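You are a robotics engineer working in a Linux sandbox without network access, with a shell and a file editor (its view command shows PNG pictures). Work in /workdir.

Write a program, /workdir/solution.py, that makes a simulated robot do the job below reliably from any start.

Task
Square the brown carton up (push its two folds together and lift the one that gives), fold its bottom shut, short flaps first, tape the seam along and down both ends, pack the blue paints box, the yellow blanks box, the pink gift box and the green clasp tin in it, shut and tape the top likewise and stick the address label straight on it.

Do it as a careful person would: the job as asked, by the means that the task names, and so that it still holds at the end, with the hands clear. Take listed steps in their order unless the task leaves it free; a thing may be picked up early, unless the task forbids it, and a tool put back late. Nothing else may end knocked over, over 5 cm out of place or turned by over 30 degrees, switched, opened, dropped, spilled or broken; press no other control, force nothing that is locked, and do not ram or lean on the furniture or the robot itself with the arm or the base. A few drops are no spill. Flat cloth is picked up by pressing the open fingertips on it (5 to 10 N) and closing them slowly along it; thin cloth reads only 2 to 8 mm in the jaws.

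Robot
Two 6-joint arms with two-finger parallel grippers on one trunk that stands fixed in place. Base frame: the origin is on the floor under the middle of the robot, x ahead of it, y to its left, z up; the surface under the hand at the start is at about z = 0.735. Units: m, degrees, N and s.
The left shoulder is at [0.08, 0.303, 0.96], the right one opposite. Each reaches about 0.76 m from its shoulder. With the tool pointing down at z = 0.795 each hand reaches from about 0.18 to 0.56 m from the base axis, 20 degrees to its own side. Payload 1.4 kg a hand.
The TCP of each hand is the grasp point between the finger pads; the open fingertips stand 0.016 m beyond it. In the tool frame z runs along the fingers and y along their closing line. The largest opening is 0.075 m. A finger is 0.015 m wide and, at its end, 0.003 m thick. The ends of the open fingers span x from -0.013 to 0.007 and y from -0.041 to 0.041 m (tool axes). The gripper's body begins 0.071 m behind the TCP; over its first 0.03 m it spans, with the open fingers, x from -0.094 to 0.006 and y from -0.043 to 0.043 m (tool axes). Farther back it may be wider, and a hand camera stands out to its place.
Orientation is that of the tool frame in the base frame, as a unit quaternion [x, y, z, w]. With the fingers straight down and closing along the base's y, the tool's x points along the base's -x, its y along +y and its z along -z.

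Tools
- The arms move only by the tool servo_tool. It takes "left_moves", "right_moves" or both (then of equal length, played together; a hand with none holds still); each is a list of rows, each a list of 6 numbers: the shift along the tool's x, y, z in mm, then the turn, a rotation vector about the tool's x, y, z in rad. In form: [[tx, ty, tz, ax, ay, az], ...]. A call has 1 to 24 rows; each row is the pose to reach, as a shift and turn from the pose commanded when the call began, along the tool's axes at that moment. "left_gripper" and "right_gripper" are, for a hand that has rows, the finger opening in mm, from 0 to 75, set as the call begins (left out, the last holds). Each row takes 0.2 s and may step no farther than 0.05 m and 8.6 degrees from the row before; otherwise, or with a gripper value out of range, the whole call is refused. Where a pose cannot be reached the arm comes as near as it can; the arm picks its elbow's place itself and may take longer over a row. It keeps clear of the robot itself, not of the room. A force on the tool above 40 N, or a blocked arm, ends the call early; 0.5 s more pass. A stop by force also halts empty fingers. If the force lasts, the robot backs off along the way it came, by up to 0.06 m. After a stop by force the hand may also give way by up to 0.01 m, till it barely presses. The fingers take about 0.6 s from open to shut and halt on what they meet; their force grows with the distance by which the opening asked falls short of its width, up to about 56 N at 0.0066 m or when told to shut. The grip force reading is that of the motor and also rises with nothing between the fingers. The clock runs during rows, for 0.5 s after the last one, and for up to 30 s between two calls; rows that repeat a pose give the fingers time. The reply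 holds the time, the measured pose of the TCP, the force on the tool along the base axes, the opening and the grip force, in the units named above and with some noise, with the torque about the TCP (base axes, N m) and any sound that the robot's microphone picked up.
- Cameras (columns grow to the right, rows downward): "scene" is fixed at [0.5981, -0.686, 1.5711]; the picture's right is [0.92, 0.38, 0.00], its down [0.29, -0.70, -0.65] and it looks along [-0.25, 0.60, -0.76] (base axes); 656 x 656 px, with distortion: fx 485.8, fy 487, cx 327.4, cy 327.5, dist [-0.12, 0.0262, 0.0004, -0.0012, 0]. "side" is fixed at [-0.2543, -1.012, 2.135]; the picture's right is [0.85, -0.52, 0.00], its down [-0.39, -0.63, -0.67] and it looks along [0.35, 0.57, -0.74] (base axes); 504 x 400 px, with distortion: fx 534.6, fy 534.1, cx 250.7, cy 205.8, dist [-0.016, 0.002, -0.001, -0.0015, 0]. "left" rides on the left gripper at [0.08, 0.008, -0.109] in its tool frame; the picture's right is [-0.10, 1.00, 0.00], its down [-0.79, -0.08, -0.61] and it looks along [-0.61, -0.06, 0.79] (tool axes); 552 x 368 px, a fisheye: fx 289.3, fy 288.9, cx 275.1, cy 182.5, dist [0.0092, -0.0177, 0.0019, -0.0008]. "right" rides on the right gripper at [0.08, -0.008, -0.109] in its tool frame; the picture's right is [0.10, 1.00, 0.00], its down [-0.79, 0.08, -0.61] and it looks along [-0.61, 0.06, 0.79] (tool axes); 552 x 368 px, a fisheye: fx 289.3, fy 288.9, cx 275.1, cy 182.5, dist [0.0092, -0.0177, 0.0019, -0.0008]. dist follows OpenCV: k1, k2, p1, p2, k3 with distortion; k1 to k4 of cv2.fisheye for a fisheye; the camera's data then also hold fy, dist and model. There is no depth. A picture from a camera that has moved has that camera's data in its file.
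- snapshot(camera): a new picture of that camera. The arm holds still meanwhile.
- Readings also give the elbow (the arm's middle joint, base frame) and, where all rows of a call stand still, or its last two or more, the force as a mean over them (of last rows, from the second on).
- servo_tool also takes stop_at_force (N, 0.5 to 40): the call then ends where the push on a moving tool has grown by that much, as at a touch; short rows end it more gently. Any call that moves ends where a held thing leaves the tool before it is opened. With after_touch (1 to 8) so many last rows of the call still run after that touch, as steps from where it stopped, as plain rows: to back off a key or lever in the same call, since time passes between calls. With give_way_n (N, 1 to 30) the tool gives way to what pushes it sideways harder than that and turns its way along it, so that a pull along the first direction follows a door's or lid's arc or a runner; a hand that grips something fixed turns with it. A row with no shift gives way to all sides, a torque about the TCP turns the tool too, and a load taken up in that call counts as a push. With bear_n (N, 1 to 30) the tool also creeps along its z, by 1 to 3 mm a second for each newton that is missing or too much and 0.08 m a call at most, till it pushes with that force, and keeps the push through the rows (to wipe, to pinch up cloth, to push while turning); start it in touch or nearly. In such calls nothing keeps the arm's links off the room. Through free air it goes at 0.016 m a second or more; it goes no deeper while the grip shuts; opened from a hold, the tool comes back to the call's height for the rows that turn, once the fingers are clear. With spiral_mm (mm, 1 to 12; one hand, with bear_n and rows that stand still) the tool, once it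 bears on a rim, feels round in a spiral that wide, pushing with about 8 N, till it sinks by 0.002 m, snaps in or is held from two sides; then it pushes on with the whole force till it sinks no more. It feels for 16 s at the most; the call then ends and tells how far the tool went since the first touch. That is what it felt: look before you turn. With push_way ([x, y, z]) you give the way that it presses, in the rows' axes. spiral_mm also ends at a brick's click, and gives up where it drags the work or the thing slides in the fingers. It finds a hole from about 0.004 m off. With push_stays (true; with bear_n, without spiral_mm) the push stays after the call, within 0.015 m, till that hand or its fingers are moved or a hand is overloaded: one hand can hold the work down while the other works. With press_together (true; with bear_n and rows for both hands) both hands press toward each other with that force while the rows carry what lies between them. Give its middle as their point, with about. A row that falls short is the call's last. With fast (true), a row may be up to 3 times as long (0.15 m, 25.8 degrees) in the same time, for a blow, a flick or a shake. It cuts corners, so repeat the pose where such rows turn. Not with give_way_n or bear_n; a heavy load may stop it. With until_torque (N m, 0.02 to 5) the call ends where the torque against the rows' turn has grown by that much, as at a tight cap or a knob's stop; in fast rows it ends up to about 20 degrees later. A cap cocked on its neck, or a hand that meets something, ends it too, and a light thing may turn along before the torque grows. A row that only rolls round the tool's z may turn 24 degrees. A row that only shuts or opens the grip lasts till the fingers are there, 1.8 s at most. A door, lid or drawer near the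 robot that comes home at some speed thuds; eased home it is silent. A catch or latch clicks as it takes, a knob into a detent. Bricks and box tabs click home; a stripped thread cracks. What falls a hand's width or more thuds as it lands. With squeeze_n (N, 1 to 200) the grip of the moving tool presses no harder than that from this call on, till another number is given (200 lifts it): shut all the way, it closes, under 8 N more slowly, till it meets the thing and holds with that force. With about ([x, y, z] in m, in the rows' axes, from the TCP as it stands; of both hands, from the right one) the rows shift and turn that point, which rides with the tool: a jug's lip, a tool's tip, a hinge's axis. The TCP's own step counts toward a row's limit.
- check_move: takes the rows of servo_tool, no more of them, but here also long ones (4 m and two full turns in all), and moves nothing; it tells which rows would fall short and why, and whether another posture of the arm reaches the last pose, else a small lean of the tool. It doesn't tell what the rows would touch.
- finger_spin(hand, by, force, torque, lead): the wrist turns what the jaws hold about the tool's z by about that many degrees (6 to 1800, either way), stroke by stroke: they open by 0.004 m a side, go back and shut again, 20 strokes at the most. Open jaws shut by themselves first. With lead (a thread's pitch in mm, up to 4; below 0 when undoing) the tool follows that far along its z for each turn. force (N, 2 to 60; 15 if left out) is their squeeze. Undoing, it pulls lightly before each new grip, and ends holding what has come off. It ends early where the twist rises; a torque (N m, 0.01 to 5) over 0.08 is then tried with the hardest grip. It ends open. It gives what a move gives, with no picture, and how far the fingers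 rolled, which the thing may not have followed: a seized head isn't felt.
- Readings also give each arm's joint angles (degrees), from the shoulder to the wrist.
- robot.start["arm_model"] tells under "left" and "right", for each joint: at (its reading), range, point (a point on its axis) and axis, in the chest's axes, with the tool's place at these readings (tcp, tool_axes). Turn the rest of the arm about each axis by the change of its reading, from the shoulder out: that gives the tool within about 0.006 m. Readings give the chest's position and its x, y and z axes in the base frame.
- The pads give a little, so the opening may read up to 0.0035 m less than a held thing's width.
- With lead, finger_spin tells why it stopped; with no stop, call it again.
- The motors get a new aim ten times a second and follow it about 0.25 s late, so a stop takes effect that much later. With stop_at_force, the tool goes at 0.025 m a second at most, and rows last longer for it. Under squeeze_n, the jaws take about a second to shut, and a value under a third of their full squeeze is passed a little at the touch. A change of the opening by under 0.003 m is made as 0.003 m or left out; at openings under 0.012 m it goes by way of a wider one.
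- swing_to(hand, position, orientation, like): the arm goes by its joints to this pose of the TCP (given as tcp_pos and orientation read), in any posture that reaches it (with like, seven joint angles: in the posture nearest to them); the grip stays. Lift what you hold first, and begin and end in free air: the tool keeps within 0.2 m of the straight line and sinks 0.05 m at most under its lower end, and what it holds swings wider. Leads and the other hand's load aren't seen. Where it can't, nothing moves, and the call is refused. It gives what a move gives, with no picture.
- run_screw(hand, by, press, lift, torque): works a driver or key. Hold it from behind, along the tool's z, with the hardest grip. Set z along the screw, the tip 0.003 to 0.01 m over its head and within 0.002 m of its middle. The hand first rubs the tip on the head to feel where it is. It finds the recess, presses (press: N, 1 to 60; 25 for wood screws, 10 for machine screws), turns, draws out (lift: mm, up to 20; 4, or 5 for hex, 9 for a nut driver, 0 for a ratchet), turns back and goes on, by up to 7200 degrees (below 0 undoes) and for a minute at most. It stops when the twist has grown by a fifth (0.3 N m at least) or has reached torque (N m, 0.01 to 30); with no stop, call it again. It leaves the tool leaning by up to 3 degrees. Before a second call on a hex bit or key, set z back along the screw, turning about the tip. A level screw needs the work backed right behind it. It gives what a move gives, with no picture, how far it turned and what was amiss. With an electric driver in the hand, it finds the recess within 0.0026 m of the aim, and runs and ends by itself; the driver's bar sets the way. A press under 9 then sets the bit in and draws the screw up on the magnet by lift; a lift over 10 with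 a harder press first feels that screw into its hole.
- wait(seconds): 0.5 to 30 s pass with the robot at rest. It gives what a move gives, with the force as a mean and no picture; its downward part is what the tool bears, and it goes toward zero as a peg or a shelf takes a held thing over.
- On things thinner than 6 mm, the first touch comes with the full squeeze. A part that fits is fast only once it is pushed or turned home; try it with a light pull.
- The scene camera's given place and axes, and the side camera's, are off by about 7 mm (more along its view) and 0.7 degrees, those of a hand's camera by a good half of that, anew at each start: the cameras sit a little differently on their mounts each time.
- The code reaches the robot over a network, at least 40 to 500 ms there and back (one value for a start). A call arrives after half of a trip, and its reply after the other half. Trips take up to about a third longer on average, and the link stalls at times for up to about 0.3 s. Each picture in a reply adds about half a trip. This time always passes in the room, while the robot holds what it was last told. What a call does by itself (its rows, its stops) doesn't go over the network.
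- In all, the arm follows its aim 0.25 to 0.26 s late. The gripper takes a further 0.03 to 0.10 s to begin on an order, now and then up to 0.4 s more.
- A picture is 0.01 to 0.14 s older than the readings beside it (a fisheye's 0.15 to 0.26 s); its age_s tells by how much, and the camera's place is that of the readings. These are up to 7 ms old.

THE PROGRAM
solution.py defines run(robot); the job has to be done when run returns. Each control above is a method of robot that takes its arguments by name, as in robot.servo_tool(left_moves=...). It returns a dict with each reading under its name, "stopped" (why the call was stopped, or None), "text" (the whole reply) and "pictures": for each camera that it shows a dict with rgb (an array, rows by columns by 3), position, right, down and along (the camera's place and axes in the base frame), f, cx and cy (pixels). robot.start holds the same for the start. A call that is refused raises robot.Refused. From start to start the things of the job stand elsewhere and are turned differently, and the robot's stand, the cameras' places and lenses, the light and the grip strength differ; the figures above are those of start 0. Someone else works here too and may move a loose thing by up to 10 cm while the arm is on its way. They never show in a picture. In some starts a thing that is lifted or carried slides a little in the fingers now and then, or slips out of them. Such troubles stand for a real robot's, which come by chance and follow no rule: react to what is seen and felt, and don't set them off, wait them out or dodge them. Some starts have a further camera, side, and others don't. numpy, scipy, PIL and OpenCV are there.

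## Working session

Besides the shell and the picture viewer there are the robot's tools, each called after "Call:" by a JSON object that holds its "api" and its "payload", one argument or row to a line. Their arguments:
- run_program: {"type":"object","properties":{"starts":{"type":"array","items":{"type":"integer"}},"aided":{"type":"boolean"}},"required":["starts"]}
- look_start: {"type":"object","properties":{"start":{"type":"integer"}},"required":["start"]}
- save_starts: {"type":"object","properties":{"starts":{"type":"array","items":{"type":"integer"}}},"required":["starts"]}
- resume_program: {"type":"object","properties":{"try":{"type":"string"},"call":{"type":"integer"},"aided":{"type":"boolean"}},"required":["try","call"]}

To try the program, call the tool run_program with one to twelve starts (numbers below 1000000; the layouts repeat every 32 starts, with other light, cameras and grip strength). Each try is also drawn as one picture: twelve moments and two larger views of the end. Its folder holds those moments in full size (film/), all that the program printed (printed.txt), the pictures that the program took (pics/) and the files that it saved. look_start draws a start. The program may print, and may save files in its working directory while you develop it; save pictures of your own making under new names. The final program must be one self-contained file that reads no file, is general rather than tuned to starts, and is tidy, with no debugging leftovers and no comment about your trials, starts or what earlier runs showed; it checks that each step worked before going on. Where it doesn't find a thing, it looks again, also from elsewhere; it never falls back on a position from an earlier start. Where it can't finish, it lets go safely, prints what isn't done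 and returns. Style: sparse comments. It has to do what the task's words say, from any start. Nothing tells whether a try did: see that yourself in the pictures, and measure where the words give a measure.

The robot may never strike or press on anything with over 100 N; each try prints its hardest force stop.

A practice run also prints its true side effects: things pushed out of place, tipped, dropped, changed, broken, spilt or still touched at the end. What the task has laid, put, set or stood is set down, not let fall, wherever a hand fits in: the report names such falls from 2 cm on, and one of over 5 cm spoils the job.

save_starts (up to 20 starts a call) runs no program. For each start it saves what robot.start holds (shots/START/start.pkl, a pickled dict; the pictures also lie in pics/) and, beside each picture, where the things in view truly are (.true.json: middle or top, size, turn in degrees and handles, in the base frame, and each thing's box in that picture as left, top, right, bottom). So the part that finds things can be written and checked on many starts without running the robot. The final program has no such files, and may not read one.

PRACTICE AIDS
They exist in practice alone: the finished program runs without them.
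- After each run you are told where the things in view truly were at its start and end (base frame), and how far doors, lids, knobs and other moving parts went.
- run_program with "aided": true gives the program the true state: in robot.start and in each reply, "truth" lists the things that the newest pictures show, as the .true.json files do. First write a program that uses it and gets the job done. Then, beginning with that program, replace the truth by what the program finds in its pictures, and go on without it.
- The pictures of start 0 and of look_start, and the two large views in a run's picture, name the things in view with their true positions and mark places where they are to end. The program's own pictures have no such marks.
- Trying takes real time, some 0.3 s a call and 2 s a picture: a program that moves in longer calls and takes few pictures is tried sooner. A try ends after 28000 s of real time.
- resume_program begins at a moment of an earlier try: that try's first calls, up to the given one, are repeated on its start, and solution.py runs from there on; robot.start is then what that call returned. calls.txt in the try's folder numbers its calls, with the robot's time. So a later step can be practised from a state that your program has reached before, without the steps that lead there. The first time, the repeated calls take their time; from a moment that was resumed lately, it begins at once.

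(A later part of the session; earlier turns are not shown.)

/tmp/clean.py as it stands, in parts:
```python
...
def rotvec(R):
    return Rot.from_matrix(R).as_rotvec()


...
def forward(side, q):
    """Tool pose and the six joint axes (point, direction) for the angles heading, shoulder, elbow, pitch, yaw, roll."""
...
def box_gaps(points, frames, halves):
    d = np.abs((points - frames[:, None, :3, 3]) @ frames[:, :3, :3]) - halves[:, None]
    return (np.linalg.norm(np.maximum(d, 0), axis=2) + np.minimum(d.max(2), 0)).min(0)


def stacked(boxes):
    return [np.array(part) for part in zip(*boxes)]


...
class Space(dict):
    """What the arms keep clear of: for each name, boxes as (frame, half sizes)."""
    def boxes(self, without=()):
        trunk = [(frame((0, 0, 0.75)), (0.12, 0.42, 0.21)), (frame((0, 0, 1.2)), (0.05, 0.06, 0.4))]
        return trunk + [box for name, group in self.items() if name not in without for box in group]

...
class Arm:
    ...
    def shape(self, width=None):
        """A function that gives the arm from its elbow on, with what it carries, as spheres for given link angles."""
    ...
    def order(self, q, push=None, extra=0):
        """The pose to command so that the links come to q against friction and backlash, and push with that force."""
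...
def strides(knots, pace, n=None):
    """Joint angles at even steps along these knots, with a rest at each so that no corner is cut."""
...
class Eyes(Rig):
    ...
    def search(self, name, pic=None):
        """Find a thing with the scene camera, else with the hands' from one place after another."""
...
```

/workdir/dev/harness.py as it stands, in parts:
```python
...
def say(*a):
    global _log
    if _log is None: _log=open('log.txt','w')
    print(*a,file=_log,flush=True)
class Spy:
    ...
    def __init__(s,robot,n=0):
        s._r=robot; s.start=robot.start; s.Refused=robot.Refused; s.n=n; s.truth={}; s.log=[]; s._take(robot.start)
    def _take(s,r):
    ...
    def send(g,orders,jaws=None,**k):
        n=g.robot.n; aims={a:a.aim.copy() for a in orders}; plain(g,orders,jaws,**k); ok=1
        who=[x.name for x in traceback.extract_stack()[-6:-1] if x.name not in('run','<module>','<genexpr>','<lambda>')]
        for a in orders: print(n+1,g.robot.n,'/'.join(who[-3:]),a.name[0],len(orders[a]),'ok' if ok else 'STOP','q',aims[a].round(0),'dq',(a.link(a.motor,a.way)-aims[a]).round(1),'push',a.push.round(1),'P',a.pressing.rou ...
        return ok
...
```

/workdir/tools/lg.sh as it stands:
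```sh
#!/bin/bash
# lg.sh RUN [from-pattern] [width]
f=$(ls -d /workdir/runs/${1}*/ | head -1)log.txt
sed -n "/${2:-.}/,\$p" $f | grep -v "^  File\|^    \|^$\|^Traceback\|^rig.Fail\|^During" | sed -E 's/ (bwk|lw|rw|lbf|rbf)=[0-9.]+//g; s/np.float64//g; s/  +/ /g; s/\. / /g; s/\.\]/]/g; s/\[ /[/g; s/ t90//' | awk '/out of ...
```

View /workdir/runs/065_start64/film.png

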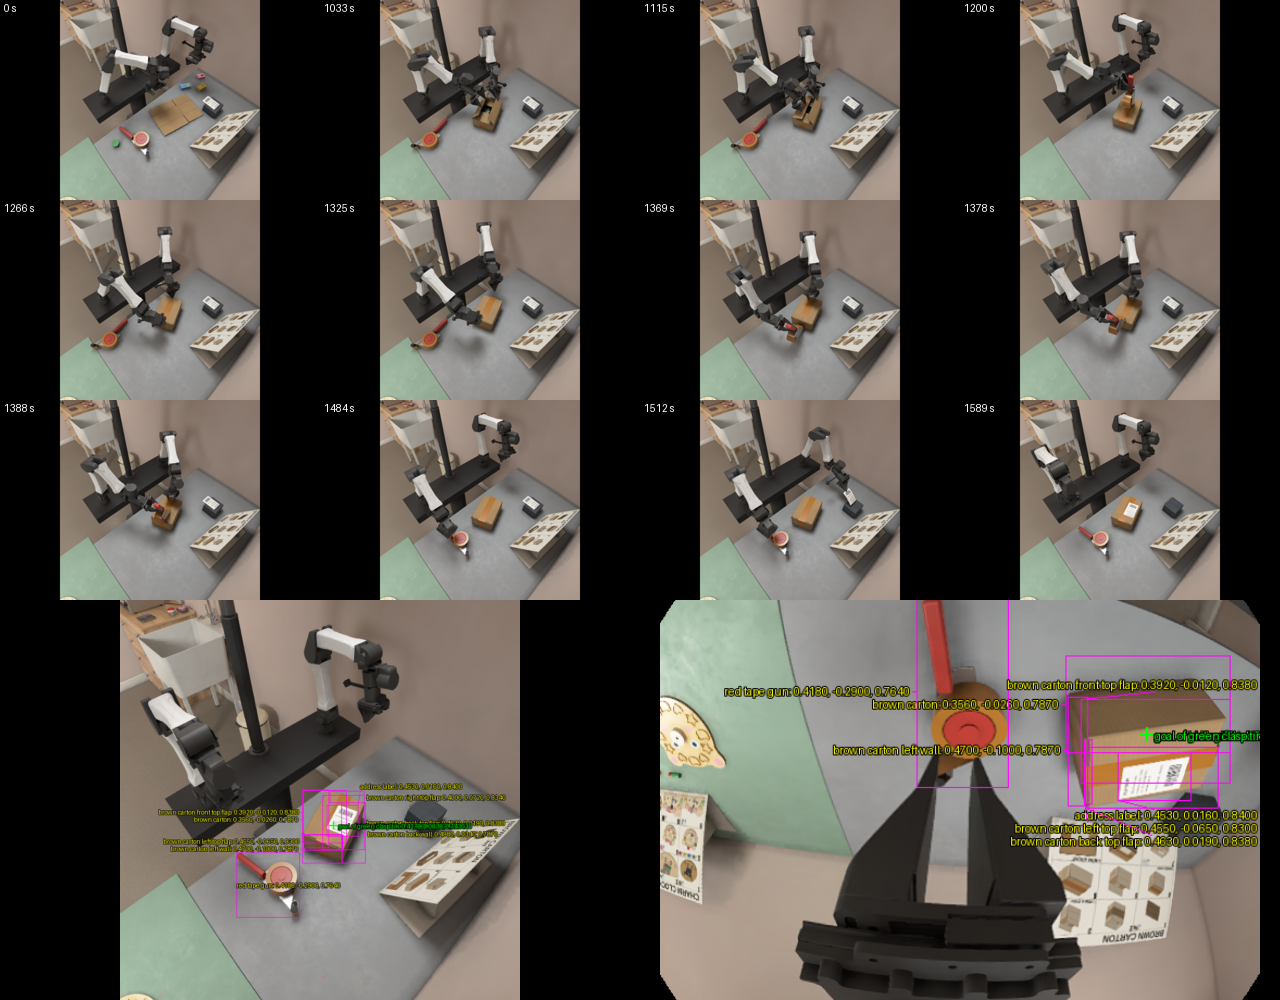

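```bash
cd /workdir; tools/lg.sh 065_start71 "squaring" 170 85; echo; tools/lg.sh 065_start76 "packing" 170 45
```

```text
##### squaring the carton 119
121 saw flat [0.497 0.106 12.59 ] 0.99/234 err [1 0.6 0.5]
130 saw flat [0.45 -0.018 -0.455] 0.99/254 err [2.3 -0.2 0.1]
131 carton [0.45 -0.015] [-0 -87 0 0 0 0] 0.94/171 shown 0.99 | C[0.449, 0.057, 0.737] y-91 t0
132 saw flat [0.45 -0.018 -0.448] 0.99/254 err [2.3 -0.2 0.1]
136 touch l lag [-1 4 1] P [0 -7 -5] r lag [-0 5 -1] P [-0 4 -1] C[0.448, 0.063, 0.737] y-90 t0
138 (14, (0.006), (0.002)) l lag [-0 1 2] P [-0 -15 -3] r lag [-1 8 1] P [-0 12 1] C[0.448, 0.063, 0.737] y-90 t0
140 (18, (0.01), (0.02)) l lag [1 -1 3] P [-0 -18 -2] r lag [-1 10 8] P [-0 16 1] C[0.448, 0.062, 0.737] y-90 t0
142 (22, (0.015), (0.032)) l lag [0 -4 3] P [-1 -20 -1] r lag [-2 12 11] P [0 19 0] C[0.448, 0.061, 0.737] y-90 t0
144 25 l lag [-0 -1 3] P [-0 -13 -2] r lag [-1 9 7] P [-0 12 -4] C[0.448, 0.061, 0.737] y-90 t0
146 45 l lag [-1 -0 2] P [-0 -12 -2] r lag [-2 19 14] P [-0 7 -4] C[0.449, 0.06, 0.737] y-91 t0
148 65 l lag [-1 -0 2] P [-0 -8 -2] r lag [-4 24 10] P [-1 2 -4] C[0.448, 0.058, 0.738] y-92 t1
150 85 l lag [0 -4 2] P [-0 -5 -1] r lag [-5 21 3] P [-1 0 -1] C[0.447, 0.051, 0.738] y-92 t1
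152 100 l lag [-2 -10 2] P [-0 -1 1] r lag [-11 12 -6] P [0 2 -1] C[0.441, 0.033, 0.742] y-94 t2
154 110 l lag [-1 -10 2] P [-0 -1 0] r lag [-16 2 -17] P [0 1 -1] C[0.436, 0.016, 0.748] y-96 t5
156 112 l lag [4 -0 -1] P [-1 0 1] r lag [-15 5 -19] P [0 -0 -2] C[0.436, 0.021, 0.737] y-96 t0
158 125 l lag [1 0 -1] P [-0 0 0] r lag [-11 3 -12] P [-0 0 -2] C[0.438, 0.039, 0.737] y-95 t0
161 136 l lag [1 1 0] P [-0 -0 0] r lag [-0 7 6] P [0 2 -8] C[0.442, 0.066, 0.737] y-94 t0
163 120 l lag [1 1 0] P [-0 -0 0] r lag [-1 1 -6] P [-0 1 -2] C[0.441, 0.043, 0.737] y-94 t0
165 95 l lag [2 1 0] P [-0 -0 0] r lag [-0 -1 1] P [0 0 0] C[0.441, 0.043, 0.737] y-94 t0
169 carton [0.438 -0.03 ] [-4 3 0 0 0 0] 1.00/219 shown 1.00 | C[0.441, 0.043, 0.737] y-94 t0
174 pinch r lag [3 -6 8] P [1 1 -3] C[0.427, 0.045, 0.744] y-97 t6 bbfk=-15.6
== checkpoint 180 squaring the carton
##### shutting and taping the bottom 180
181 carton [0.433 -0.001] [112 3 0 0 0 0] 0.93/162 shown 0.77 | C[0.506, 0.025, 0.861] y112 bbfk=-4.8
182 carton [0.433 -0.001] [112 3 1 -0 -6 -1] 0.97/173 shown 0.77 | C[0.506, 0.025, 0.861] y112 bbfk=-4.8
187 45 l lag [-5 6 -1] P [2 -3 -2] r lag [5 -6 -0] P [-1 2 -1] C[0.51, 0.022, 0.861] y111 bbfk=-4.8
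189 90 l lag [-4 2 -1] P [1 -0 -3] r lag [4 -1 2] P [-1 0 -2] C[0.51, 0.022, 0.861] y111 bbfk=-4.8
191 135 l lag [-2 1 -1] P [-0 2 -2] r lag [2 3 8] P [0 -2 -4] C[0.509, 0.022, 0.861] y111 bbfk=-4.8
193 150 l lag [-3 4 -1] P [-1 3 -2] r lag [4 -2 7] P [1 -3 -4] C[0.509, 0.023, 0.861] y111 bbfk=-4.8
195 172 l lag [-5 1 6] P [-1 4 -1] r lag [0 -6 7] P [2 -3 -3] C[0.506, 0.027, 0.863] y111 t91 bbfk=-4.2
199 carton [0.435 0.004] [112 1 94 92 -4 1] 0.98/121 shown 0.57 | C[0.505, 0.032, 0.861] y112 bbfk=-4.4
== checkpoint 199 short
202 carton [0.435 0.004] [113 1 91 92 -5 1] 0.98/212 shown 1.00 | C[0.505, 0.032, 0.861] y112 bbfk=-4.4
203 carton [0.435 0.004] [113 1 91 92 -5 1] 0.98/213 shown 1.00 | C[0.505, 0.032, 0.861] y112 bbfk=-4.4
208 pinch l lag [-2 -3 -1] P [-1 1 1] r lag [3 -0 1] P [-4 -2 2] C[0.5, 0.029, 0.861] y113 bbfk=-4.4
211 4 l lag [2 -2 -1] P [-5 1 -0] r lag [2 3 6] P [3 1 -1] C[0.505, 0.031, 0.861] y114 t87 bbfk=16.1 fbf=4.5
213 40 l lag [12 5 -1] P [-6 0 1] r lag [-14 -2 -19] P [5 1 -1] C[0.519, 0.04, 0.862] y115 bbfk=11.9 fbf=4.3
215 65 l lag [17 9 -0] P [-5 -0 1] r lag [-27 -8 -28] P [5 1 -2] C[0.525, 0.045, 0.862] y115 bbfk=5.9 fbf=5
217 90 l lag [26 15 0] P [-6 -1 1] r lag [-23 -4 -7] P [6 2 -8] C[0.537, 0.051, 0.862] y116 t91 bbfk=5.8 btfk=-10 fbf=6.9
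220 twist l lag [14 11 10] P [-4 -1 -1] C[0.523, 0.054, 0.874] y119 t95 bbfk=15.4 fbf=35.4
223 carton [0.455 0.016] [121 3 89 91 91 26] 0.97/141 shown 0.71 | C[0.524, 0.053, 0.861] y121 bbfk=7.4 fbf=27.9
224 42 l lag [8 1 9] P [-2 -1 -3] r lag [-39 -26 -51] P [2 -0 -3] C[0.519, 0.058, 0.861] y123 bbfk=11.2 fbf=37.2
226 57 l lag [11 3 14] P [-1 -3 -7] r lag [-39 -26 -51] P [2 -0 -3] C[0.519, 0.058, 0.861] y123 bbfk=11.1 fbf=45.6
228 73 l lag [7 0 10] P [1 -1 -8] r lag [-40 -26 -52] P [1 -1 -3] C[0.519, 0.058, 0.861] y123 bbfk=11 fbf=70.6
230 90 l lag [5 -2 9] P [2 -1 -10] r lag [-41 -27 -52] P [1 -1 -3] C[0.52, 0.059, 0.861] y123 bbfk=8.2 btfk=-2.6 fbf=90.4
233 carton [0.453 0.018] [123 3 89 90 90 28] 0.69/100 shown 0.72 | C[0.522, 0.059, 0.861] y123 bbfk=6.3 btfk=-2.6 fbf=46.3
234 42 l lag [-4 2 -7] P [-1 -1 -2] r lag [-41 -29 -53] P [2 0 -3] C[0.519, 0.066, 0.861] y126 bbfk=7.2 fbf=62.1
236 57 l lag [-12 0 -13] P [-0 -0 -3] r lag [-41 -29 -53] P [2 0 -3] C[0.519, 0.066, 0.861] y126 bbfk=7.2 fbf=82
238 73 l lag [-9 3 -7] P [3 -2 -8] r lag [-41 -28 -53] P [1 -0 -3] C[0.519, 0.066, 0.861] y126 bbfk=7.1 fbf=90.4
240 90 l lag [6 -0 9] P [2 -2 -10] r lag [-41 -30 -54] P [0 -0 -2] C[0.519, 0.066, 0.861] y126 bbfk=6.3 fbf=90.4
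243 carton [0.453 0.022] [126 3 90 91 90 29] 0.73/103 shown 0.70 | C[0.519, 0.066, 0.861] y126 bbfk=6.2 fbf=50.5
244 42 l lag [-6 -2 -6] P [-1 -0 -1] r lag [-42 -29 -54] P [2 0 -3] C[0.517, 0.071, 0.861] y127 bbfk=6.3 fbf=62.8
246 57 l lag [-13 1 -13] P [0 -1 -3] r lag [-42 -29 -54] P [2 0 -3] C[0.517, 0.071, 0.861] y127 bbfk=6.3 fbf=82.5
248 73 l lag [-7 1 -7] P [1 -1 -6] r lag [-42 -30 -54] P [1 -0 -2] C[0.517, 0.071, 0.861] y127 bbfk=6.2 fbf=90.4
250 90 l lag [4 -0 9] P [3 -2 -11] r lag [-42 -29 -54] P [1 -1 -2] C[0.517, 0.071, 0.861] y127 bbfk=6.1 fbf=90.4
255 hold l lag [12 -3 3] P [0 0 -14] C[0.521, 0.074, 0.861] y127 bbfk=5.7 btfk=-2.9 fbf=90.4 ftf=4
260 saw gun [0.308 -0.382 -81.28 ] 0.92/110 err [1.1 0.5 0.7]
265 took gun 0.0218 [-0 0.001 -0.001]
== checkpoint 266 gun
267 carton [0.46 0.03] [128 3 90 90 90 90] 0.80/80 shown 0.55 | C[0.52, 0.074, 0.861] y127 bbfk=5.7 btfk=-2.8 fbf=90.4 ftf=3.8
270 roll [-153.75 -45 112 0 0 ] at [-149 4 -55] P [-0.4 -0.3 0.6] TRUE [-141 3 -54] tilt 114
272 roll [-123.75 -45 112 1 0 ] at [-130 -3 -43] P [1.4 0.6 0.3] TRUE [-123 -3 -41] tilt 112
274 roll [-129.75 -56 112 0 0 ] at [-127 1 -63] P [-0.4 0.4 0.2] TRUE [-126 2 -66] tilt 112
276 roll [-123.75 -52 112 2 0 ] at [-124 -1 -50] P [1.9 0.7 0.3] TRUE [-124 -1 -53] tilt 110
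278 roll [-123.75 -46 112 5.5 0.5 ] at [-122 -0 -45] P [5.2 0.8 1.2] TRUE [-123 0 -49] tilt 110
280 roll [-123.75 -12 112 5.5 0.5 ] at [-122 -3 -9] P [4.9 1.2 1.5] TRUE [-123 -3 -14] tilt 110
282 roll [-153.75 -12 112 0 0 ] at [-158 -1 -11] P [0.5 -1 -0.8] TRUE [-157 1 -16] tilt 112
!! tape_end (0.055,) the tape does not take hold
300 saw gun [0.307 -0.377 -77.452] 0.86/101 err [-3.5 0.5 0.5]
304 carton [0.444 0.031] [130 3 90 90 58 51] 0.82/160 shown 0.99 | C[0.507, 0.081, 0.861] y129 bbfk=5.6 fbf=53.3
305 carton [0.444 0.031] [130 3 90 90 58 51] 0.84/163 shown 0.99 | C[0.507, 0.081, 0.861] y129 bbfk=5.6 fbf=53.3
312 pinch l lag [16 -2 47] P [1 -2 -6] r lag [-2 0 -4] P [-1 -1 1] C[0.491, 0.142, 0.862] y128 bbfk=5.9 fbf=53.1
!! tape_end (0.055,) the far flap is not pinched
321 carton [0.403 0.113] [139 3 90 90 6 52] 0.98/192 shown 0.99 | C[0.458, 0.171, 0.861] y138 bbfk=4.8 fbf=53
322 carton [0.403 0.113] [139 3 90 90 7 52] 0.97/192 shown 0.99 | C[0.458, 0.171, 0.861] y138 bbfk=4.8 fbf=53
327 pinch l lag [8 -4 23] P [2 -0 -4] r lag [-3 1 -1] P [1 1 -0] C[0.462, 0.166, 0.862] y136 bbfk=2.8 fbf=53.3
!! tape_end (0.055,) the far flap is not pinched
336 carton [0.395 0.113] [141 3 90 90 4 52] 0.96/187 shown 0.99 | C[0.448, 0.173, 0.861] y140 bbfk=2.8 fbf=53.3
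337 carton [0.395 0.113] [141 3 90 90 4 52] 0.97/188 shown 0.99 | C[0.448, 0.173, 0.861] y140 bbfk=2.8 fbf=53.3
343 pinch l lag [7 -4 23] P [4 -1 -5] r lag [-1 -1 -3] P [0 -0 0] C[0.452, 0.168, 0.862] y138 bbfk=2.8 fbf=53.3
!! tape_end (0.055,) the far flap is not pinched
FAILED shutting and taping the bottom the far flap is not pinched Traceback (most recent call last):
355 saw gun [0.31 -0.375 -77.285] 0.71/100 err [-0.6 2 0.7]
360 took gun 0.0218 [-0.001 0 -0.002]

##### packing 440
441 carton [0.431 -0.003] [113 0 1 0 2 -1] 0.92/157 shown 0.99 | C[0.502, 0.025, 0.787] y-67
445 saw blue [0.293 0.528 -64.364] 0.86/100 err [-0.8 9.4 -0.4]
450 took blue 0.0445 [-0.002 0.001 -0.001]
452 carton [0.431 -0.003] [113 0 1 -0 2 -1] 0.91/156 shown 0.99 | C[0.502, 0.025, 0.787] y-67 bbfk=90.2
458 in l lag [-0 1 -3] P [-0 0 1] C[0.502, 0.025, 0.787] y-67 bbfk=90.2 fbf=90.3
460 set l lag [-1 0 0] P [0 -0 -0] C[0.502, 0.025, 0.787] y-67 bbfk=90.2 fbf=90.3
463 out l lag [2 -1 4] P [-0 0 -0] C[0.502, 0.025, 0.787] y-67 bbfk=90.2 fbf=90.3
== checkpoint 465 blue
469 saw yellow [0.4 0.454 30.111] 1.00/107 err [1.6 7.3 0.1]
474 took yellow 0.049 [0 0 -0.001]
476 carton [0.431 -0.003] [113 -0 1 -0 2 -1] 0.93/159 shown 0.99 | C[0.502, 0.025, 0.787] y-67
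481 in l lag [0 2 -2] P [-0 0 1] C[0.502, 0.025, 0.787] y-67 bbfk=90.2 fbf=90.3
483 set l lag [1 2 2] P [-0 -0 -0] C[0.502, 0.025, 0.787] y-67 bbfk=90.2 fbf=90.3
486 out l lag [0 -0 1] P [-0 0 0] C[0.5, 0.024, 0.787] y-67 bbfk=90.2 fbf=90.3
== checkpoint 488 yellow
492 saw pink [0.238 0.335 8.47 ] 0.98/90 err [-0.8 5.5 0.5]
497 took pink 0.0483 [-0.001 0.002 -0.001]
510 saw pink [0.297 0.342 9.399] 0.97/93 err [-1.6 5.7 0.4]
514 saw pink [0.301 0.343 9.334] 0.97/103 err [1.8 6.9 0.3]
 [515] servo_tool None ["left hand out of reach, approached as far as the arm can: row 2 (row 2: the arm would meet the robot's body; short by 0.003 m and 0.0 degrees)"]
 [517] servo_tool None ["left hand out of reach, approached as far as the arm can: row 1 (row 1: the arm would meet the robot's body; short by 0.006 m and 0.0 degrees)"]
!! stow ('pink',) a fingertip came down on the pink gift box
call last):
 [523] servo_tool None ["left hand out of reach, approached as far as the arm can: row 1 (row 1: the arm would meet the robot's body; short by 0.01 m and 0.0 degrees)"]
 [524] servo_tool None ["left hand out of reach, approached as far as the arm can: row 1 (row 1: the arm would meet the robot's body; short by 0.005 m and 0.0 degrees)"]
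533 saw pink [0.3 0.342 9.242] 0.98/110 err [1.1 6.1 0.2]
 [534] servo_tool None ["left hand out of reach, approached as far as the arm can: row 2 (row 2: the arm would meet the robot's body; short by 0.004 m and 0.0 degrees)"]
 [536] servo_tool None ["left hand out of reach, approached as far as the arm can: row 1 (row 1: the arm would meet the robot's body; short by 0.005 m and 0.0 degrees)"]
!! stow ('pink',) a fingertip came down on the pink gift box
call last):
 [542] servo_tool None ["left hand out of reach, approached as far as the arm can: row 1 (row 1: the arm would meet the robot's body; short by 0.01 m and 0.0 degrees)"]
 [543] servo_tool None ["left hand out of reach, approached as far as the arm can: row 1 (row 1: the arm would meet the robot's body; short by 0.005 m and 0.0 degrees)"]
552 saw pink [0.301 0.342 9.29 ] 0.98/108 err [2 6.1 0.3]
 [553] servo_tool None ["left hand out of reach, approached as far as the arm can: row 2 (row 2: the arm would meet the robot's body; short by 0.004 m and 0.0 degrees)"]
 [555] servo_tool None ["left hand out of reach, approached as far as the arm can: row 1 (row 1: the arm would meet the robot's body; short by 0.006 m and 1.0 degrees)"]
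!! stow ('pink',) a fingertip came down on the pink gift box
call last):
 [561] servo_tool None ["left hand out of reach, approached as far as the arm can: row 1 (row 1: the arm would meet the robot's body; short by 0.011 m and 0.0 degrees)"]
 [562] servo_tool None ["left hand out of reach, approached as far as the arm can: row 1 (row 1: the arm would meet the robot's body; short by 0.006 m and 0.0 degrees)"]
571 saw pink [0.3 0.342 9.316] 0.98/110 err [1.3 6.3 0.3]
 [572] servo_tool None ["left hand out of reach, approached as far as the arm can: row 2 (row 2: the arm would meet the robot's body; short by 0.004 m and 0.0 degrees)"]
 [574] servo_tool None ["left hand out of reach, approached as far as the arm can: row 1 (row 1: the arm would meet the robot's body; short by 0.006 m and 1.0 degrees)"]
!! stow ('pink',) the left arm is in the way of the robot
options)
```

```bash
cd /workdir; for f in runs/065_start64 runs/065_start76 runs/064_start58 runs/063_start58 runs/062*; do echo $f; grep -E -A9 "^[0-9]+ pinch l" $f/log.txt | grep -E "^[0-9]+ ([0-9]+|twist) l" | sed -E 's/ (bwk|lw|rw|lbf|rbf|ltf|rtf)=[0-9.]+//g; s/  +/ /g; s/\. / /g; s/\.\]/]/g; s/\[ /[/g; s/ t90//' | cut -c1-150; done 2>/dev/null | head -60
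```

```text
runs/065_start64
204 4 l lag [2 -1 -2] P [-5 -0 -1] r lag [-1 4 3] P [6 2 -3] C[0.503, 0.039, 0.861] y114 t89 bbfk=14.7 fbf=4.6
206 6 l lag [1 -1 -2] P [-7 -1 -1] r lag [2 3 5] P [5 2 -1] C[0.503, 0.039, 0.861] y114 t89 bbfk=16.2 fbf=4.7
208 40 l lag [3 0 -2] P [-4 0 0] r lag [1 4 9] P [4 2 -4] C[0.505, 0.04, 0.861] y114 bbfk=32.6 fbf=3.9
210 65 l lag [4 1 -2] P [-3 1 0] r lag [3 6 10] P [3 1 -5] C[0.506, 0.04, 0.861] y114 bbfk=58.1 fbf=3.9
212 90 l lag [4 1 -2] P [-2 1 0] r lag [5 7 13] P [1 0 -6] C[0.506, 0.04, 0.861] y114 bbfk=81.8 fbf=3.8
215 twist l lag [0 1 -2] P [-1 0 -1] C[0.499, 0.039, 0.861] y114 bbfk=90.6 btfk=4 fbf=37.2
219 42 l lag [3 -1 1] P [-3 0 -2] r lag [1 1 1] P [1 0 -12] C[0.492, 0.036, 0.861] y114 bbfk=90.6 btfk=9.3 fbf=35
221 57 l lag [5 1 5] P [-2 -1 -5] r lag [3 1 2] P [1 0 -12] C[0.492, 0.036, 0.861] y114 bbfk=90.6 btfk=9.4 fbf=45.7
583 twist l lag [-3 -2 -1] P [2 -1 -4] C[0.498, 0.033, 0.787] y-66 bbfk=90 ftf=36.3
589 4 l lag [-1 1 -0] P [-1 -3 -4] r lag [-7 3 -4] P [7 2 -3] C[0.502, 0.039, 0.787] y-65 bbfk=90 btfk=12.2 fbf=90.1 ftf=36.2
591 6 l lag [-2 0 -1] P [-3 -4 -3] r lag [-7 2 -6] P [7 2 -1] C[0.502, 0.039, 0.787] y-65 bbfk=90 btfk=12.7 fbf=90.1 ftf=36.3
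593 8 l lag [-2 0 -1] P [-6 -4 -3] r lag [-4 5 -3] P [8 2 -0] C[0.502, 0.04, 0.787] y-65 bbfk=90 btfk=14.7 fbf=90.1 ftf=36.4
595 10 l lag [-3 -1 -1] P [-7 -5 -3] r lag [6 12 13] P [5 1 1] C[0.502, 0.04, 0.787] y-65 bbfk=90 btfk=20.4 fbf=90.1 ftf=36.4
597 40 l lag [-1 2 -1] P [1 -3 -3] r lag [10 13 26] P [4 1 -6] C[0.502, 0.04, 0.787] y-64 bbfk=90 btfk=34.6 fbf=90.1 ftf=36.3
599 65 l lag [-0 2 0] P [2 -3 -3] r lag [13 16 26] P [1 -0 -6] C[0.502, 0.04, 0.787] y-64 bbfk=90 btfk=54.8 fbf=90.1 ftf=36.2
601 90 l lag [-0 3 -0] P [3 -3 -3] r lag [15 16 22] P [-1 -1 -5] C[0.502, 0.04, 0.787] y-64 bbfk=90 btfk=77.3 fbf=90 ftf=36.1
647 twist l lag [-1 -6 3] P [0 1 -4] C[0.5, 0.04, 0.787] y-64 bbfk=90 btfk=90.3 ftf=38.5
655 65 l lag [-1 -6 4] P [-1 0 -1] r lag [-1 0 -0] P [2 1 -3] C[0.5, 0.04, 0.787] y-64 bbfk=90 btfk=70.5 ftf=37.8
657 90 l lag [-1 -5 3] P [0 1 -1] r lag [4 1 6] P [0 0 -4] C[0.5, 0.04, 0.787] y-64 bbfk=90 btfk=90 ftf=37.7
662 42 l lag [-6 -0 -7] P [-1 -0 -1] r lag [1 0 3] P [3 1 -13] C[0.5, 0.04, 0.787] y-64 bbfk=90 btfk=90.3 ftf=53.9
664 57 l lag [-7 4 -8] P [-0 -2 -4] r lag [1 0 3] P [2 1 -13] C[0.5, 0.04, 0.787] y-64 bbfk=90 btfk=90.3 ftf=69.5
666 73 l lag [-13 6 -14] P [1 -1 -6] r lag [1 -1 2] P [1 1 -13] C[0.5, 0.04, 0.787] y-64 bbfk=90 btfk=90.3 ftf=90.3
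668 90 l lag [2 1 3] P [1 -1 -9] r lag [1 -1 1] P [1 1 -13] C[0.5, 0.04, 0.787] y-64 bbfk=90 btfk=90.4 ftf=90.3
runs/065_start76
190 4 l lag [4 0 -2] P [-5 -0 -0] r lag [-0 4 4] P [4 1 -1] C[0.504, 0.027, 0.861] y114 t87 bbfk=13.2 fbf=2.7
192 6 l lag [3 -1 -3] P [-7 -1 -0] r lag [1 6 6] P [5 1 -1] C[0.504, 0.027, 0.861] y115 t87 bbfk=14.1 fbf=2.8
194 40 l lag [8 1 -2] P [-5 1 1] r lag [-3 5 3] P [4 1 -3] C[0.511, 0.029, 0.861] y115 bbfk=28.7
196 65 l lag [10 3 -2] P [-4 1 1] r lag [-0 6 10] P [4 1 -6] C[0.513, 0.031, 0.861] y115 bbfk=51.6
198 90 l lag [10 3 -2] P [-3 1 1] r lag [3 8 12] P [1 -0 -6] C[0.513, 0.031, 0.861] y115 bbfk=80.8
201 twist l lag [2 3 -3] P [-2 0 -0] C[0.501, 0.03, 0.861] y115 bbfk=90.5 btfk=7.3 fbf=37.3
205 42 l lag [5 -1 2] P [-3 0 -2] r lag [2 -1 1] P [1 0 -12] C[0.495, 0.028, 0.861] y115 t91 bbfk=90.5 btfk=11.6 fbf=35.4
207 57 l lag [7 1 7] P [-2 -1 -5] r lag [2 0 1] P [1 0 -12] C[0.495, 0.028, 0.861] y115 t91 bbfk=90.5 btfk=11.6 fbf=45.9
runs/064_start58
568 twist l lag [-1 -0 -3] P [-0 0 -3] C[0.509, 0.028, 0.787] y-66 bbfk=90 fbf=90.1 ftf=37.1
574 4 l lag [-2 -0 -2] P [-4 -1 -2] r lag [2 5 9] P [5 2 -2] C[0.511, 0.032, 0.787] y-66 bbfk=90 btfk=20.1 fbf=90 ftf=36.8
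576 40 l lag [-1 1 -2] P [-2 -1 -1] r lag [0 4 10] P [6 3 -5] C[0.512, 0.033, 0.787] y-65 bbfk=90 btfk=37 fbf=90 ftf=36.8
578 65 l lag [-0 1 -2] P [-1 -1 -1] r lag [1 5 11] P [5 3 -7] C[0.512, 0.033, 0.787] y-65 bbfk=90 btfk=60.1 fbf=90 ftf=36.7
580 90 l lag [1 2 -2] P [1 -1 -1] r lag [3 6 9] P [3 1 -7] C[0.512, 0.033, 0.787] y-65 bbfk=90 btfk=85.4 fbf=90 ftf=36.6
585 42 l lag [8 0 2] P [-4 0 -1] r lag [-2 -0 2] P [3 1 -15] C[0.512, 0.033, 0.787] y-65 bbfk=90 btfk=90.3 fbf=90 ftf=36.2
587 57 l lag [11 2 7] P [-2 -2 -5] r lag [-2 0 2] P [3 1 -15] C[0.512, 0.033, 0.787] y-65 bbfk=90 btfk=90.3 fbf=90 ftf=46.8
589 73 l lag [9 1 7] P [-2 -0 -7] r lag [-3 1 2] P [2 0 -15] C[0.512, 0.033, 0.787] y-65 bbfk=90 btfk=90.3 fbf=90 ftf=67.2
runs/063_start58
203 4 l lag [4 -1 -3] P [-5 -0 -0] r lag [1 3 2] P [3 1 -1] C[0.507, 0.022, 0.861] y115 t87 bbfk=14.5 fbf=4.7
205 6 l lag [4 -1 -3] P [-7 -1 -0] r lag [2 1 2] P [3 1 1] C[0.507, 0.022, 0.861] y115 t87 bbfk=15 fbf=4.7
207 8 l lag [3 -1 -3] P [-8 -2 -1] r lag [4 3 6] P [5 2 1] C[0.507, 0.022, 0.861] y115 t87 bbfk=16 fbf=4.8
209 40 l lag [5 -1 -2] P [-4 1 1] r lag [2 2 12] P [5 3 -5] C[0.51, 0.023, 0.861] y115 bbfk=30.8
211 65 l lag [6 -1 -3] P [-3 1 1] r lag [4 4 13] P [2 1 -5] C[0.51, 0.023, 0.861] y115 bbfk=56.3
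213 90 l lag [6 0 -2] P [-2 2 1] r lag [7 6 13] P [0 0 -5] C[0.51, 0.023, 0.861] y115 bbfk=81.3
216 twist l lag [2 -0 -1] P [-3 2 1] C[0.502, 0.024, 0.861] y115 bbfk=90.6 btfk=5 fbf=37.6
220 42 l lag [5 0 1] P [-3 0 -2] r lag [1 1 1] P [2 1 -12] C[0.498, 0.022, 0.861] y115 bbfk=90.6 btfk=8.2 fbf=35.7
runs/062_start58
```

```bash
cd /workdir; sed -n 204,242p runs/065_start64/log.txt | sed -E 's/ (bwk|lw|rw|lbf|rbf|bbfk|fbf)=[0-9.]+//g; s/  +/ /g; s/\. / /g; s/\.\]/]/g; s/\[ /[/g; s/ t90//' | cut -c1-170 | tail -22; grep -n "^51[4-9]\|^50[0-9]" runs/065_start76/trace.txt | cut -c1-150 | tail -8
```

```text
595 10 l lag [-3 -1 -1] P [-7 -5 -3] r lag [6 12 13] P [5 1 1] C[0.502, 0.04, 0.787] y-65 btfk=20.4 ftf=36.4 ltf=97.1 rtf=84.7
597 40 l lag [-1 2 -1] P [1 -3 -3] r lag [10 13 26] P [4 1 -6] C[0.502, 0.04, 0.787] y-64 btfk=34.6 ftf=36.3 ltf=97.1 rtf=86.3
599 65 l lag [-0 2 0] P [2 -3 -3] r lag [13 16 26] P [1 -0 -6] C[0.502, 0.04, 0.787] y-64 btfk=54.8 ftf=36.2 ltf=97 rtf=87.8
601 90 l lag [-0 3 -0] P [3 -3 -3] r lag [15 16 22] P [-1 -1 -5] C[0.502, 0.04, 0.787] y-64 btfk=77.3 ftf=36.1 ltf=97 rtf=89
605 carton [0.435 0.002] [115 -1 90 90 90 25] 0.97/76 shown 0.66 | C[0.502, 0.039, 0.787] y-65 btfk=90.3 ftf=22.8 ltf=97 rtf=90
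606 42 l lag [6 0 4] P [-2 -1 -3] r lag [1 -0 3] P [2 1 -12] C[0.5, 0.04, 0.787] y-64 btfk=90.3 ftf=33.8 ltf=97 rtf=90
608 57 l lag [7 0 7] P [-1 -2 -5] r lag [2 -0 2] P [2 1 -12] C[0.5, 0.04, 0.787] y-64 btfk=90.3 ftf=47.6 ltf=97 rtf=90
610 73 l lag [6 0 5] P [-1 -1 -7] r lag [1 -0 2] P [1 1 -12] C[0.5, 0.04, 0.787] y-64 btfk=90.3 ftf=68.4 ltf=97 rtf=90
612 90 l lag [12 -0 11] P [-1 -0 -9] r lag [-1 -1 2] P [2 1 -13] C[0.5, 0.04, 0.787] y-64 btfk=90.4 ftf=79.3 ltf=97 rtf=90.1
615 carton [0.433 0.002] [116 -1 90 90 90 29] 0.94/74 shown 0.67 | C[0.5, 0.04, 0.787] y-64 btfk=90.3 ftf=79.2 ltf=97 rtf=90
616 42 l lag [-8 2 -9] P [-1 -1 -2] r lag [1 1 2] P [2 1 -13] C[0.5, 0.04, 0.787] y-64 btfk=90.3 ftf=56 ltf=97 rtf=90
618 57 l lag [-4 4 -6] P [-1 -1 -3] r lag [2 1 3] P [1 1 -13] C[0.5, 0.04, 0.787] y-64 btfk=90.3 ftf=66.6 ltf=97 rtf=90
620 73 l lag [3 5 -1] P [-0 -2 -7] r lag [0 -1 2] P [1 1 -14] C[0.5, 0.04, 0.787] y-64 btfk=90.4 ftf=75.4 ltf=97 rtf=90.1
622 90 l lag [13 2 12] P [-0 -1 -10] r lag [-1 -1 2] P [1 1 -14] C[0.5, 0.04, 0.787] y-64 btfk=90.4 ftf=79.3 ltf=97 rtf=90.1
625 carton [0.433 0.002] [116 -1 90 90 90 28] 0.91/72 shown 0.67 | C[0.5, 0.04, 0.787] y-64 btfk=90.4 ftf=79.2 ltf=97 rtf=90
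626 42 l lag [-17 0 -13] P [0 -1 -2] r lag [-1 -1 3] P [3 1 -14] C[0.5, 0.04, 0.787] y-64 btfk=90.3 ftf=79.2 ltf=97 rtf=90
628 57 l lag [-20 5 -16] P [2 -2 -5] r lag [-1 -1 3] P [3 1 -14] C[0.5, 0.04, 0.787] y-64 btfk=90.3 ftf=79.2 ltf=97 rtf=90
630 73 l lag [-1 3 -3] P [0 -1 -7] r lag [-1 -1 2] P [2 1 -14] C[0.5, 0.04, 0.787] y-64 btfk=90.4 ftf=79.2 ltf=97 rtf=90
632 90 l lag [13 1 11] P [-1 -1 -9] r lag [-2 -2 1] P [1 1 -14] C[0.5, 0.04, 0.787] y-64 btfk=90.4 ftf=79.2 ltf=97 rtf=90.1
!! tape_end (0.055,) the far flap does not go down
Traceback (most recent call last):
 File "/workdir/dev/hands.py", line 23, in attempt
489:507 507 restage/put/move l 1 ok q [  9.  35. 119.  38.   0.   0.] dq [-0.2 -0.3  0.3  0.   0.3 -0.3] push [0. 0. 0.] P [0.3 0.1 0.6] F [ 1.2  0.5 
490:508 508 restage/put/grip l 3 ok q [  9.  35. 119.  38.   0.   0.] dq [-0.2 -0.3  0.3  0.1  0.3 -0.3] push [0. 0. 0.] P [0.3 0.1 0.5] F [ 1.5  0.4 
491:509 509 restage/put/move l 4 ok q [  9.  23. 115.  55.   0.   0.] dq [-0.2 -0.5  0.3 -1.1  0.3 -0.4] push [0. 0. 0.] P [-0.5  0.1  0.7] F [-0.5  0
494:515 515 fetch/take/move l 2 ok q [ 10. -11. 160.   2.  -0.   0.] dq [-0.3 -1.2 -0.4  2.7  0.1 -0.4] push [0. 0. 0.] P [ 4.3  1.1 -7.8] F [ 1.3 -1.
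495:516 516 fetch/take/settle l 1 ok q [ 10. -11. 160.   2.  -0.   0.] dq [-0.3 -1.2 -0.4  1.6 -0.  -0.4] push [0. 0. 0.] P [ 3.3  1.  -6.6] F [ 1.1 -
496:518 518 settle/send/send l 1 ok q [ 10. -11. 160.   2.  -0.   0.] dq [-0.3 -1.2 -0.3  1.6 -0.  -0.4] push [0. 0. 0.] P [ 10.6   2.6 -21.3] F [ 0.8
497:517 518 fetch/take/settle l 2 ok q [ 10. -11. 160.   2.  -0.   0.] dq [-0.3 -1.2 -0.3  1.6 -0.  -0.4] push [0. 0. 0.] P [ 10.6   2.6 -21.3] F [ 0.
501:519 522 fetch/take/move l 4 ok q [ 10.   4. 164. -18.  -0.   0.] dq [ -0.2 -16.6  -4.8  21.5  -0.   -0.4] push [0. 0. 0.] P [  57.4    9.8 -113.9]
```

```bash
cd /workdir; sed -i 's/s._r=robot; s.start=robot.start;/s._r=robot; s.peeking=0; s.start=robot.start;/' dev/harness.py; cat > solution.py <<'EOF'
import sys; sys.path.insert(0,'/workdir/dev')
from work import *
from harness import *
@guarded
def run(robot):
    g=Rig(robot); L=g.L
    g.send({g.R:[g.R.order(q) for q in strides([g.R.aim,vec(-90,-12,101,78,0,0)],7)]})
    for h in (10,-30,60):
      for sh in (-35,-12,10,35):
        for tot in (110,130,150,180):
            qs=[vec(h,sh,e,tot-sh-e,0,0) for e in range(126,173,2)]
            qs=[q for q in qs if abs(q[3])<84]
            if not qs: continue
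            S=inv(L.sent)@np.array([forward(1,q)[0] for q in qs])
            r=robot.check_move(left_moves=np.c_[S[:,:3,3]*1000,rotvec(S[:,:3,:3])].tolist())
            m=re.search(r'row (\d+)([^;\n]*)',r['text'])
            if m:
                q=qs[int(m[1])-1]; b=L.shape()(q); gaps=box_gaps(b[:,:3],*stacked(Space().boxes()))-b[:,3]
                say(h,sh,tot,'elbow',q[2],'pitch',q[3],'gap %.3f'%gaps.min(),gaps.argmin()-len(b),m[2][:50])
            else: say(h,sh,tot,'ok')
EOF
```

```text
(no output)
```

Call:
{"api": "run_program", "payload": {
  "starts": [0],
  "aided": true
}}

```text
start 0: the program ran to its end; ended at 7 s after 2 calls; force stops 0; side effects: none; picture: runs/066_start0/film.png
truly, at the start (base frame, m): brown carton middle [0.474, 0.15, 0.737], turned -104.0 degrees; blue paints box middle [0.33, 0.334, 0.754], turned -118.0 degrees; brown carton inside top [0.43, 0.16, 0.813], turned -104.0 degrees; yellow blanks box middle [0.432, 0.437, 0.752], turned 83.0 degrees; pink gift box middle [0.34, 0.551, 0.749], turned -115.0 degrees; green clasp tin middle [0.354, -0.424, 0.752], turned -178.0 degrees; address label middle [0.608, 0.312, 0.81], turned -91.0 degrees; brown carton back bottom flap middle [0.352, 0.025, 0.746], turned to 0.0 degrees (shut 90.0, open 0.0); brown carton right bottom flap middle [0.348, -0.01, 0.739], turned to -0.0 degrees (shut 90.0, open 0.0); brown carton left bottom flap middle [0.399, 0.204, 0.743], turned to 0.0 degrees (shut 90.0, open 0.0); brown carton back wall middle [0.439, 0.004, 0.746], turned to 178.0 degrees (shut 90.0, open 0.0); brown carton right wall middle [0.43, -0.03, 0.739], turned to 2.0 degrees (shut 90.0, open 0.0); brown carton front bottom flap middle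 [0.387, 0.17, 0.737], turned to 0.0 degrees (shut 90.0, open 0.0); brown carton left wall middle [0.482, 0.184, 0.743], turned to 2.0 degrees (shut 90.0, open 0.0); brown carton right top flap middle [0.513, -0.05, 0.739], turned to -0.0 degrees (shut 90.0, open 0.0); brown carton back top flap middle [0.525, -0.017, 0.746], turned to 0.0 degrees (shut 90.0, open 0.0)
truly, at the end (base frame, m): brown carton middle [0.474, 0.15, 0.737], turned -104.0 degrees; blue paints box middle [0.33, 0.334, 0.754], turned -118.0 degrees; brown carton inside top [0.43, 0.16, 0.813], turned -104.0 degrees; yellow blanks box middle [0.432, 0.437, 0.752], turned 83.0 degrees; pink gift box middle [0.34, 0.551, 0.749], turned -115.0 degrees; green clasp tin middle [0.354, -0.424, 0.752], turned -178.0 degrees; address label middle [0.608, 0.312, 0.81], turned -91.0 degrees; brown carton left bottom flap middle [0.399, 0.204, 0.743], turned to 0.0 degrees (shut 90.0, open 0.0); brown carton front bottom flap middle [0.387, 0.17, 0.737], turned to 0.0 degrees (shut 90.0, open 0.0); brown carton left wall middle [0.482, 0.184, 0.743], turned to 2.0 degrees (shut 90.0, open 0.0); label feeder middle [0.634, 0.311, 0.772], turned -91.0 degrees; brown carton left top flap middle [0.564, 0.164, 0.743], turned to 0.0 degrees (shut 90.0, open 0.0); brown carton front top flap middle [0.56, 0.129, 0.737], turned to 0.0 degrees (shut 90.0, open 0.0); brown carton back bottom flap middle [0.352, 0.025, 0.746], turned to 0.0 degrees (shut 90.0, open 0.0); brown carton back wall middle [0.439, 0.004, 0.746], turned to 178.0 degrees (shut 90.0, open 0.0); brown carton right bottom flap middle [0.348, -0.01, 0.739], turned to -0.0 degrees (shut 90.0, open 0.0)
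truly, parts that move: brown carton back bottom flap turns from 90 (shut) to 0 (open) degrees: 0 at the start, 0 to 0 on the way, 0 at the end; brown carton right bottom flap turns from 90 (shut) to 0 (open) degrees: -0 at the start, -0 to -0 on the way, -0 at the end; brown carton left bottom flap turns from 90 (shut) to 0 (open) degrees: 0 at the start, 0 to 0 on the way, 0 at the end; brown carton back wall turns from 90 (shut) to 0 (open) degrees: 178 at the start, 178 to 178 on the way, 178 at the end; brown carton right wall turns from 90 (shut) to 0 (open) degrees: 2 at the start, 2 to 2 on the way, 2 at the end; brown carton front bottom flap turns from 90 (shut) to 0 (open) degrees: 0 at the start, 0 to 0 on the way, 0 at the end; brown carton left wall turns from 90 (shut) to 0 (open) degrees: 2 at the start, 2 to 2 on the way, 2 at the end; brown carton right top flap turns from 90 (shut) to 0 (open) degrees: -0 at the start, -0 to -0 on the way, -0 at the end
EXC                    ~^~
TypeError: unsupported operand type(s) for +: 'function' and 'int'
```

```bash
cd /workdir; cut -c1-110 runs/066*/log.txt | head -60
```

```text
Traceback (most recent call last):
  File "/workdir/dev/harness.py", line 75, in run
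    try: f(robot)
         ~^^^^^^^
  File "solution.py", line 7, in run
    g.send({g.R:[g.R.order(q) for q in strides([g.R.aim,vec(-90,-12,101,78,0,0)],7)]})
    ~~~~~~^^^^^^^^^^^^^^^^^^^^^^^^^^^^^^^^^^^^^^^^^^^^^^^^^^^^^^^^^^^^^^^^^^^^^^^^^^^^
  File "/workdir/dev/harness.py", line 84, in send
    n=g.robot.n; aims={a:a.aim.copy() for a in orders}; plain(g,orders,jaws,**k); ok=1
                                                        ~~~~~^^^^^^^^^^^^^^^^^^^
  File "/workdir/dev/rig.py", line 269, in send
    self.send({arm: rows[arm][done + 1:] for arm in rows}, patience=patience - bool(short), **options)
    ~~~~~~~~~^^^^^^^^^^^^^^^^^^^^^^^^^^^^^^^^^^^^^^^^^^^^^^^^^^^^^^^^^^^^^^^^^^^^^^^^^^^^^^^^^^^^^^^^^
  File "/workdir/dev/harness.py", line 86, in send
    for a in orders: print(n+1,g.robot.n,'/'.join(who[-3:]),a.name[0],len(orders[a]),'ok' if ok else 'STOP','q
                           ~^~
TypeError: unsupported operand type(s) for +: 'function' and 'int'

real time 4
```

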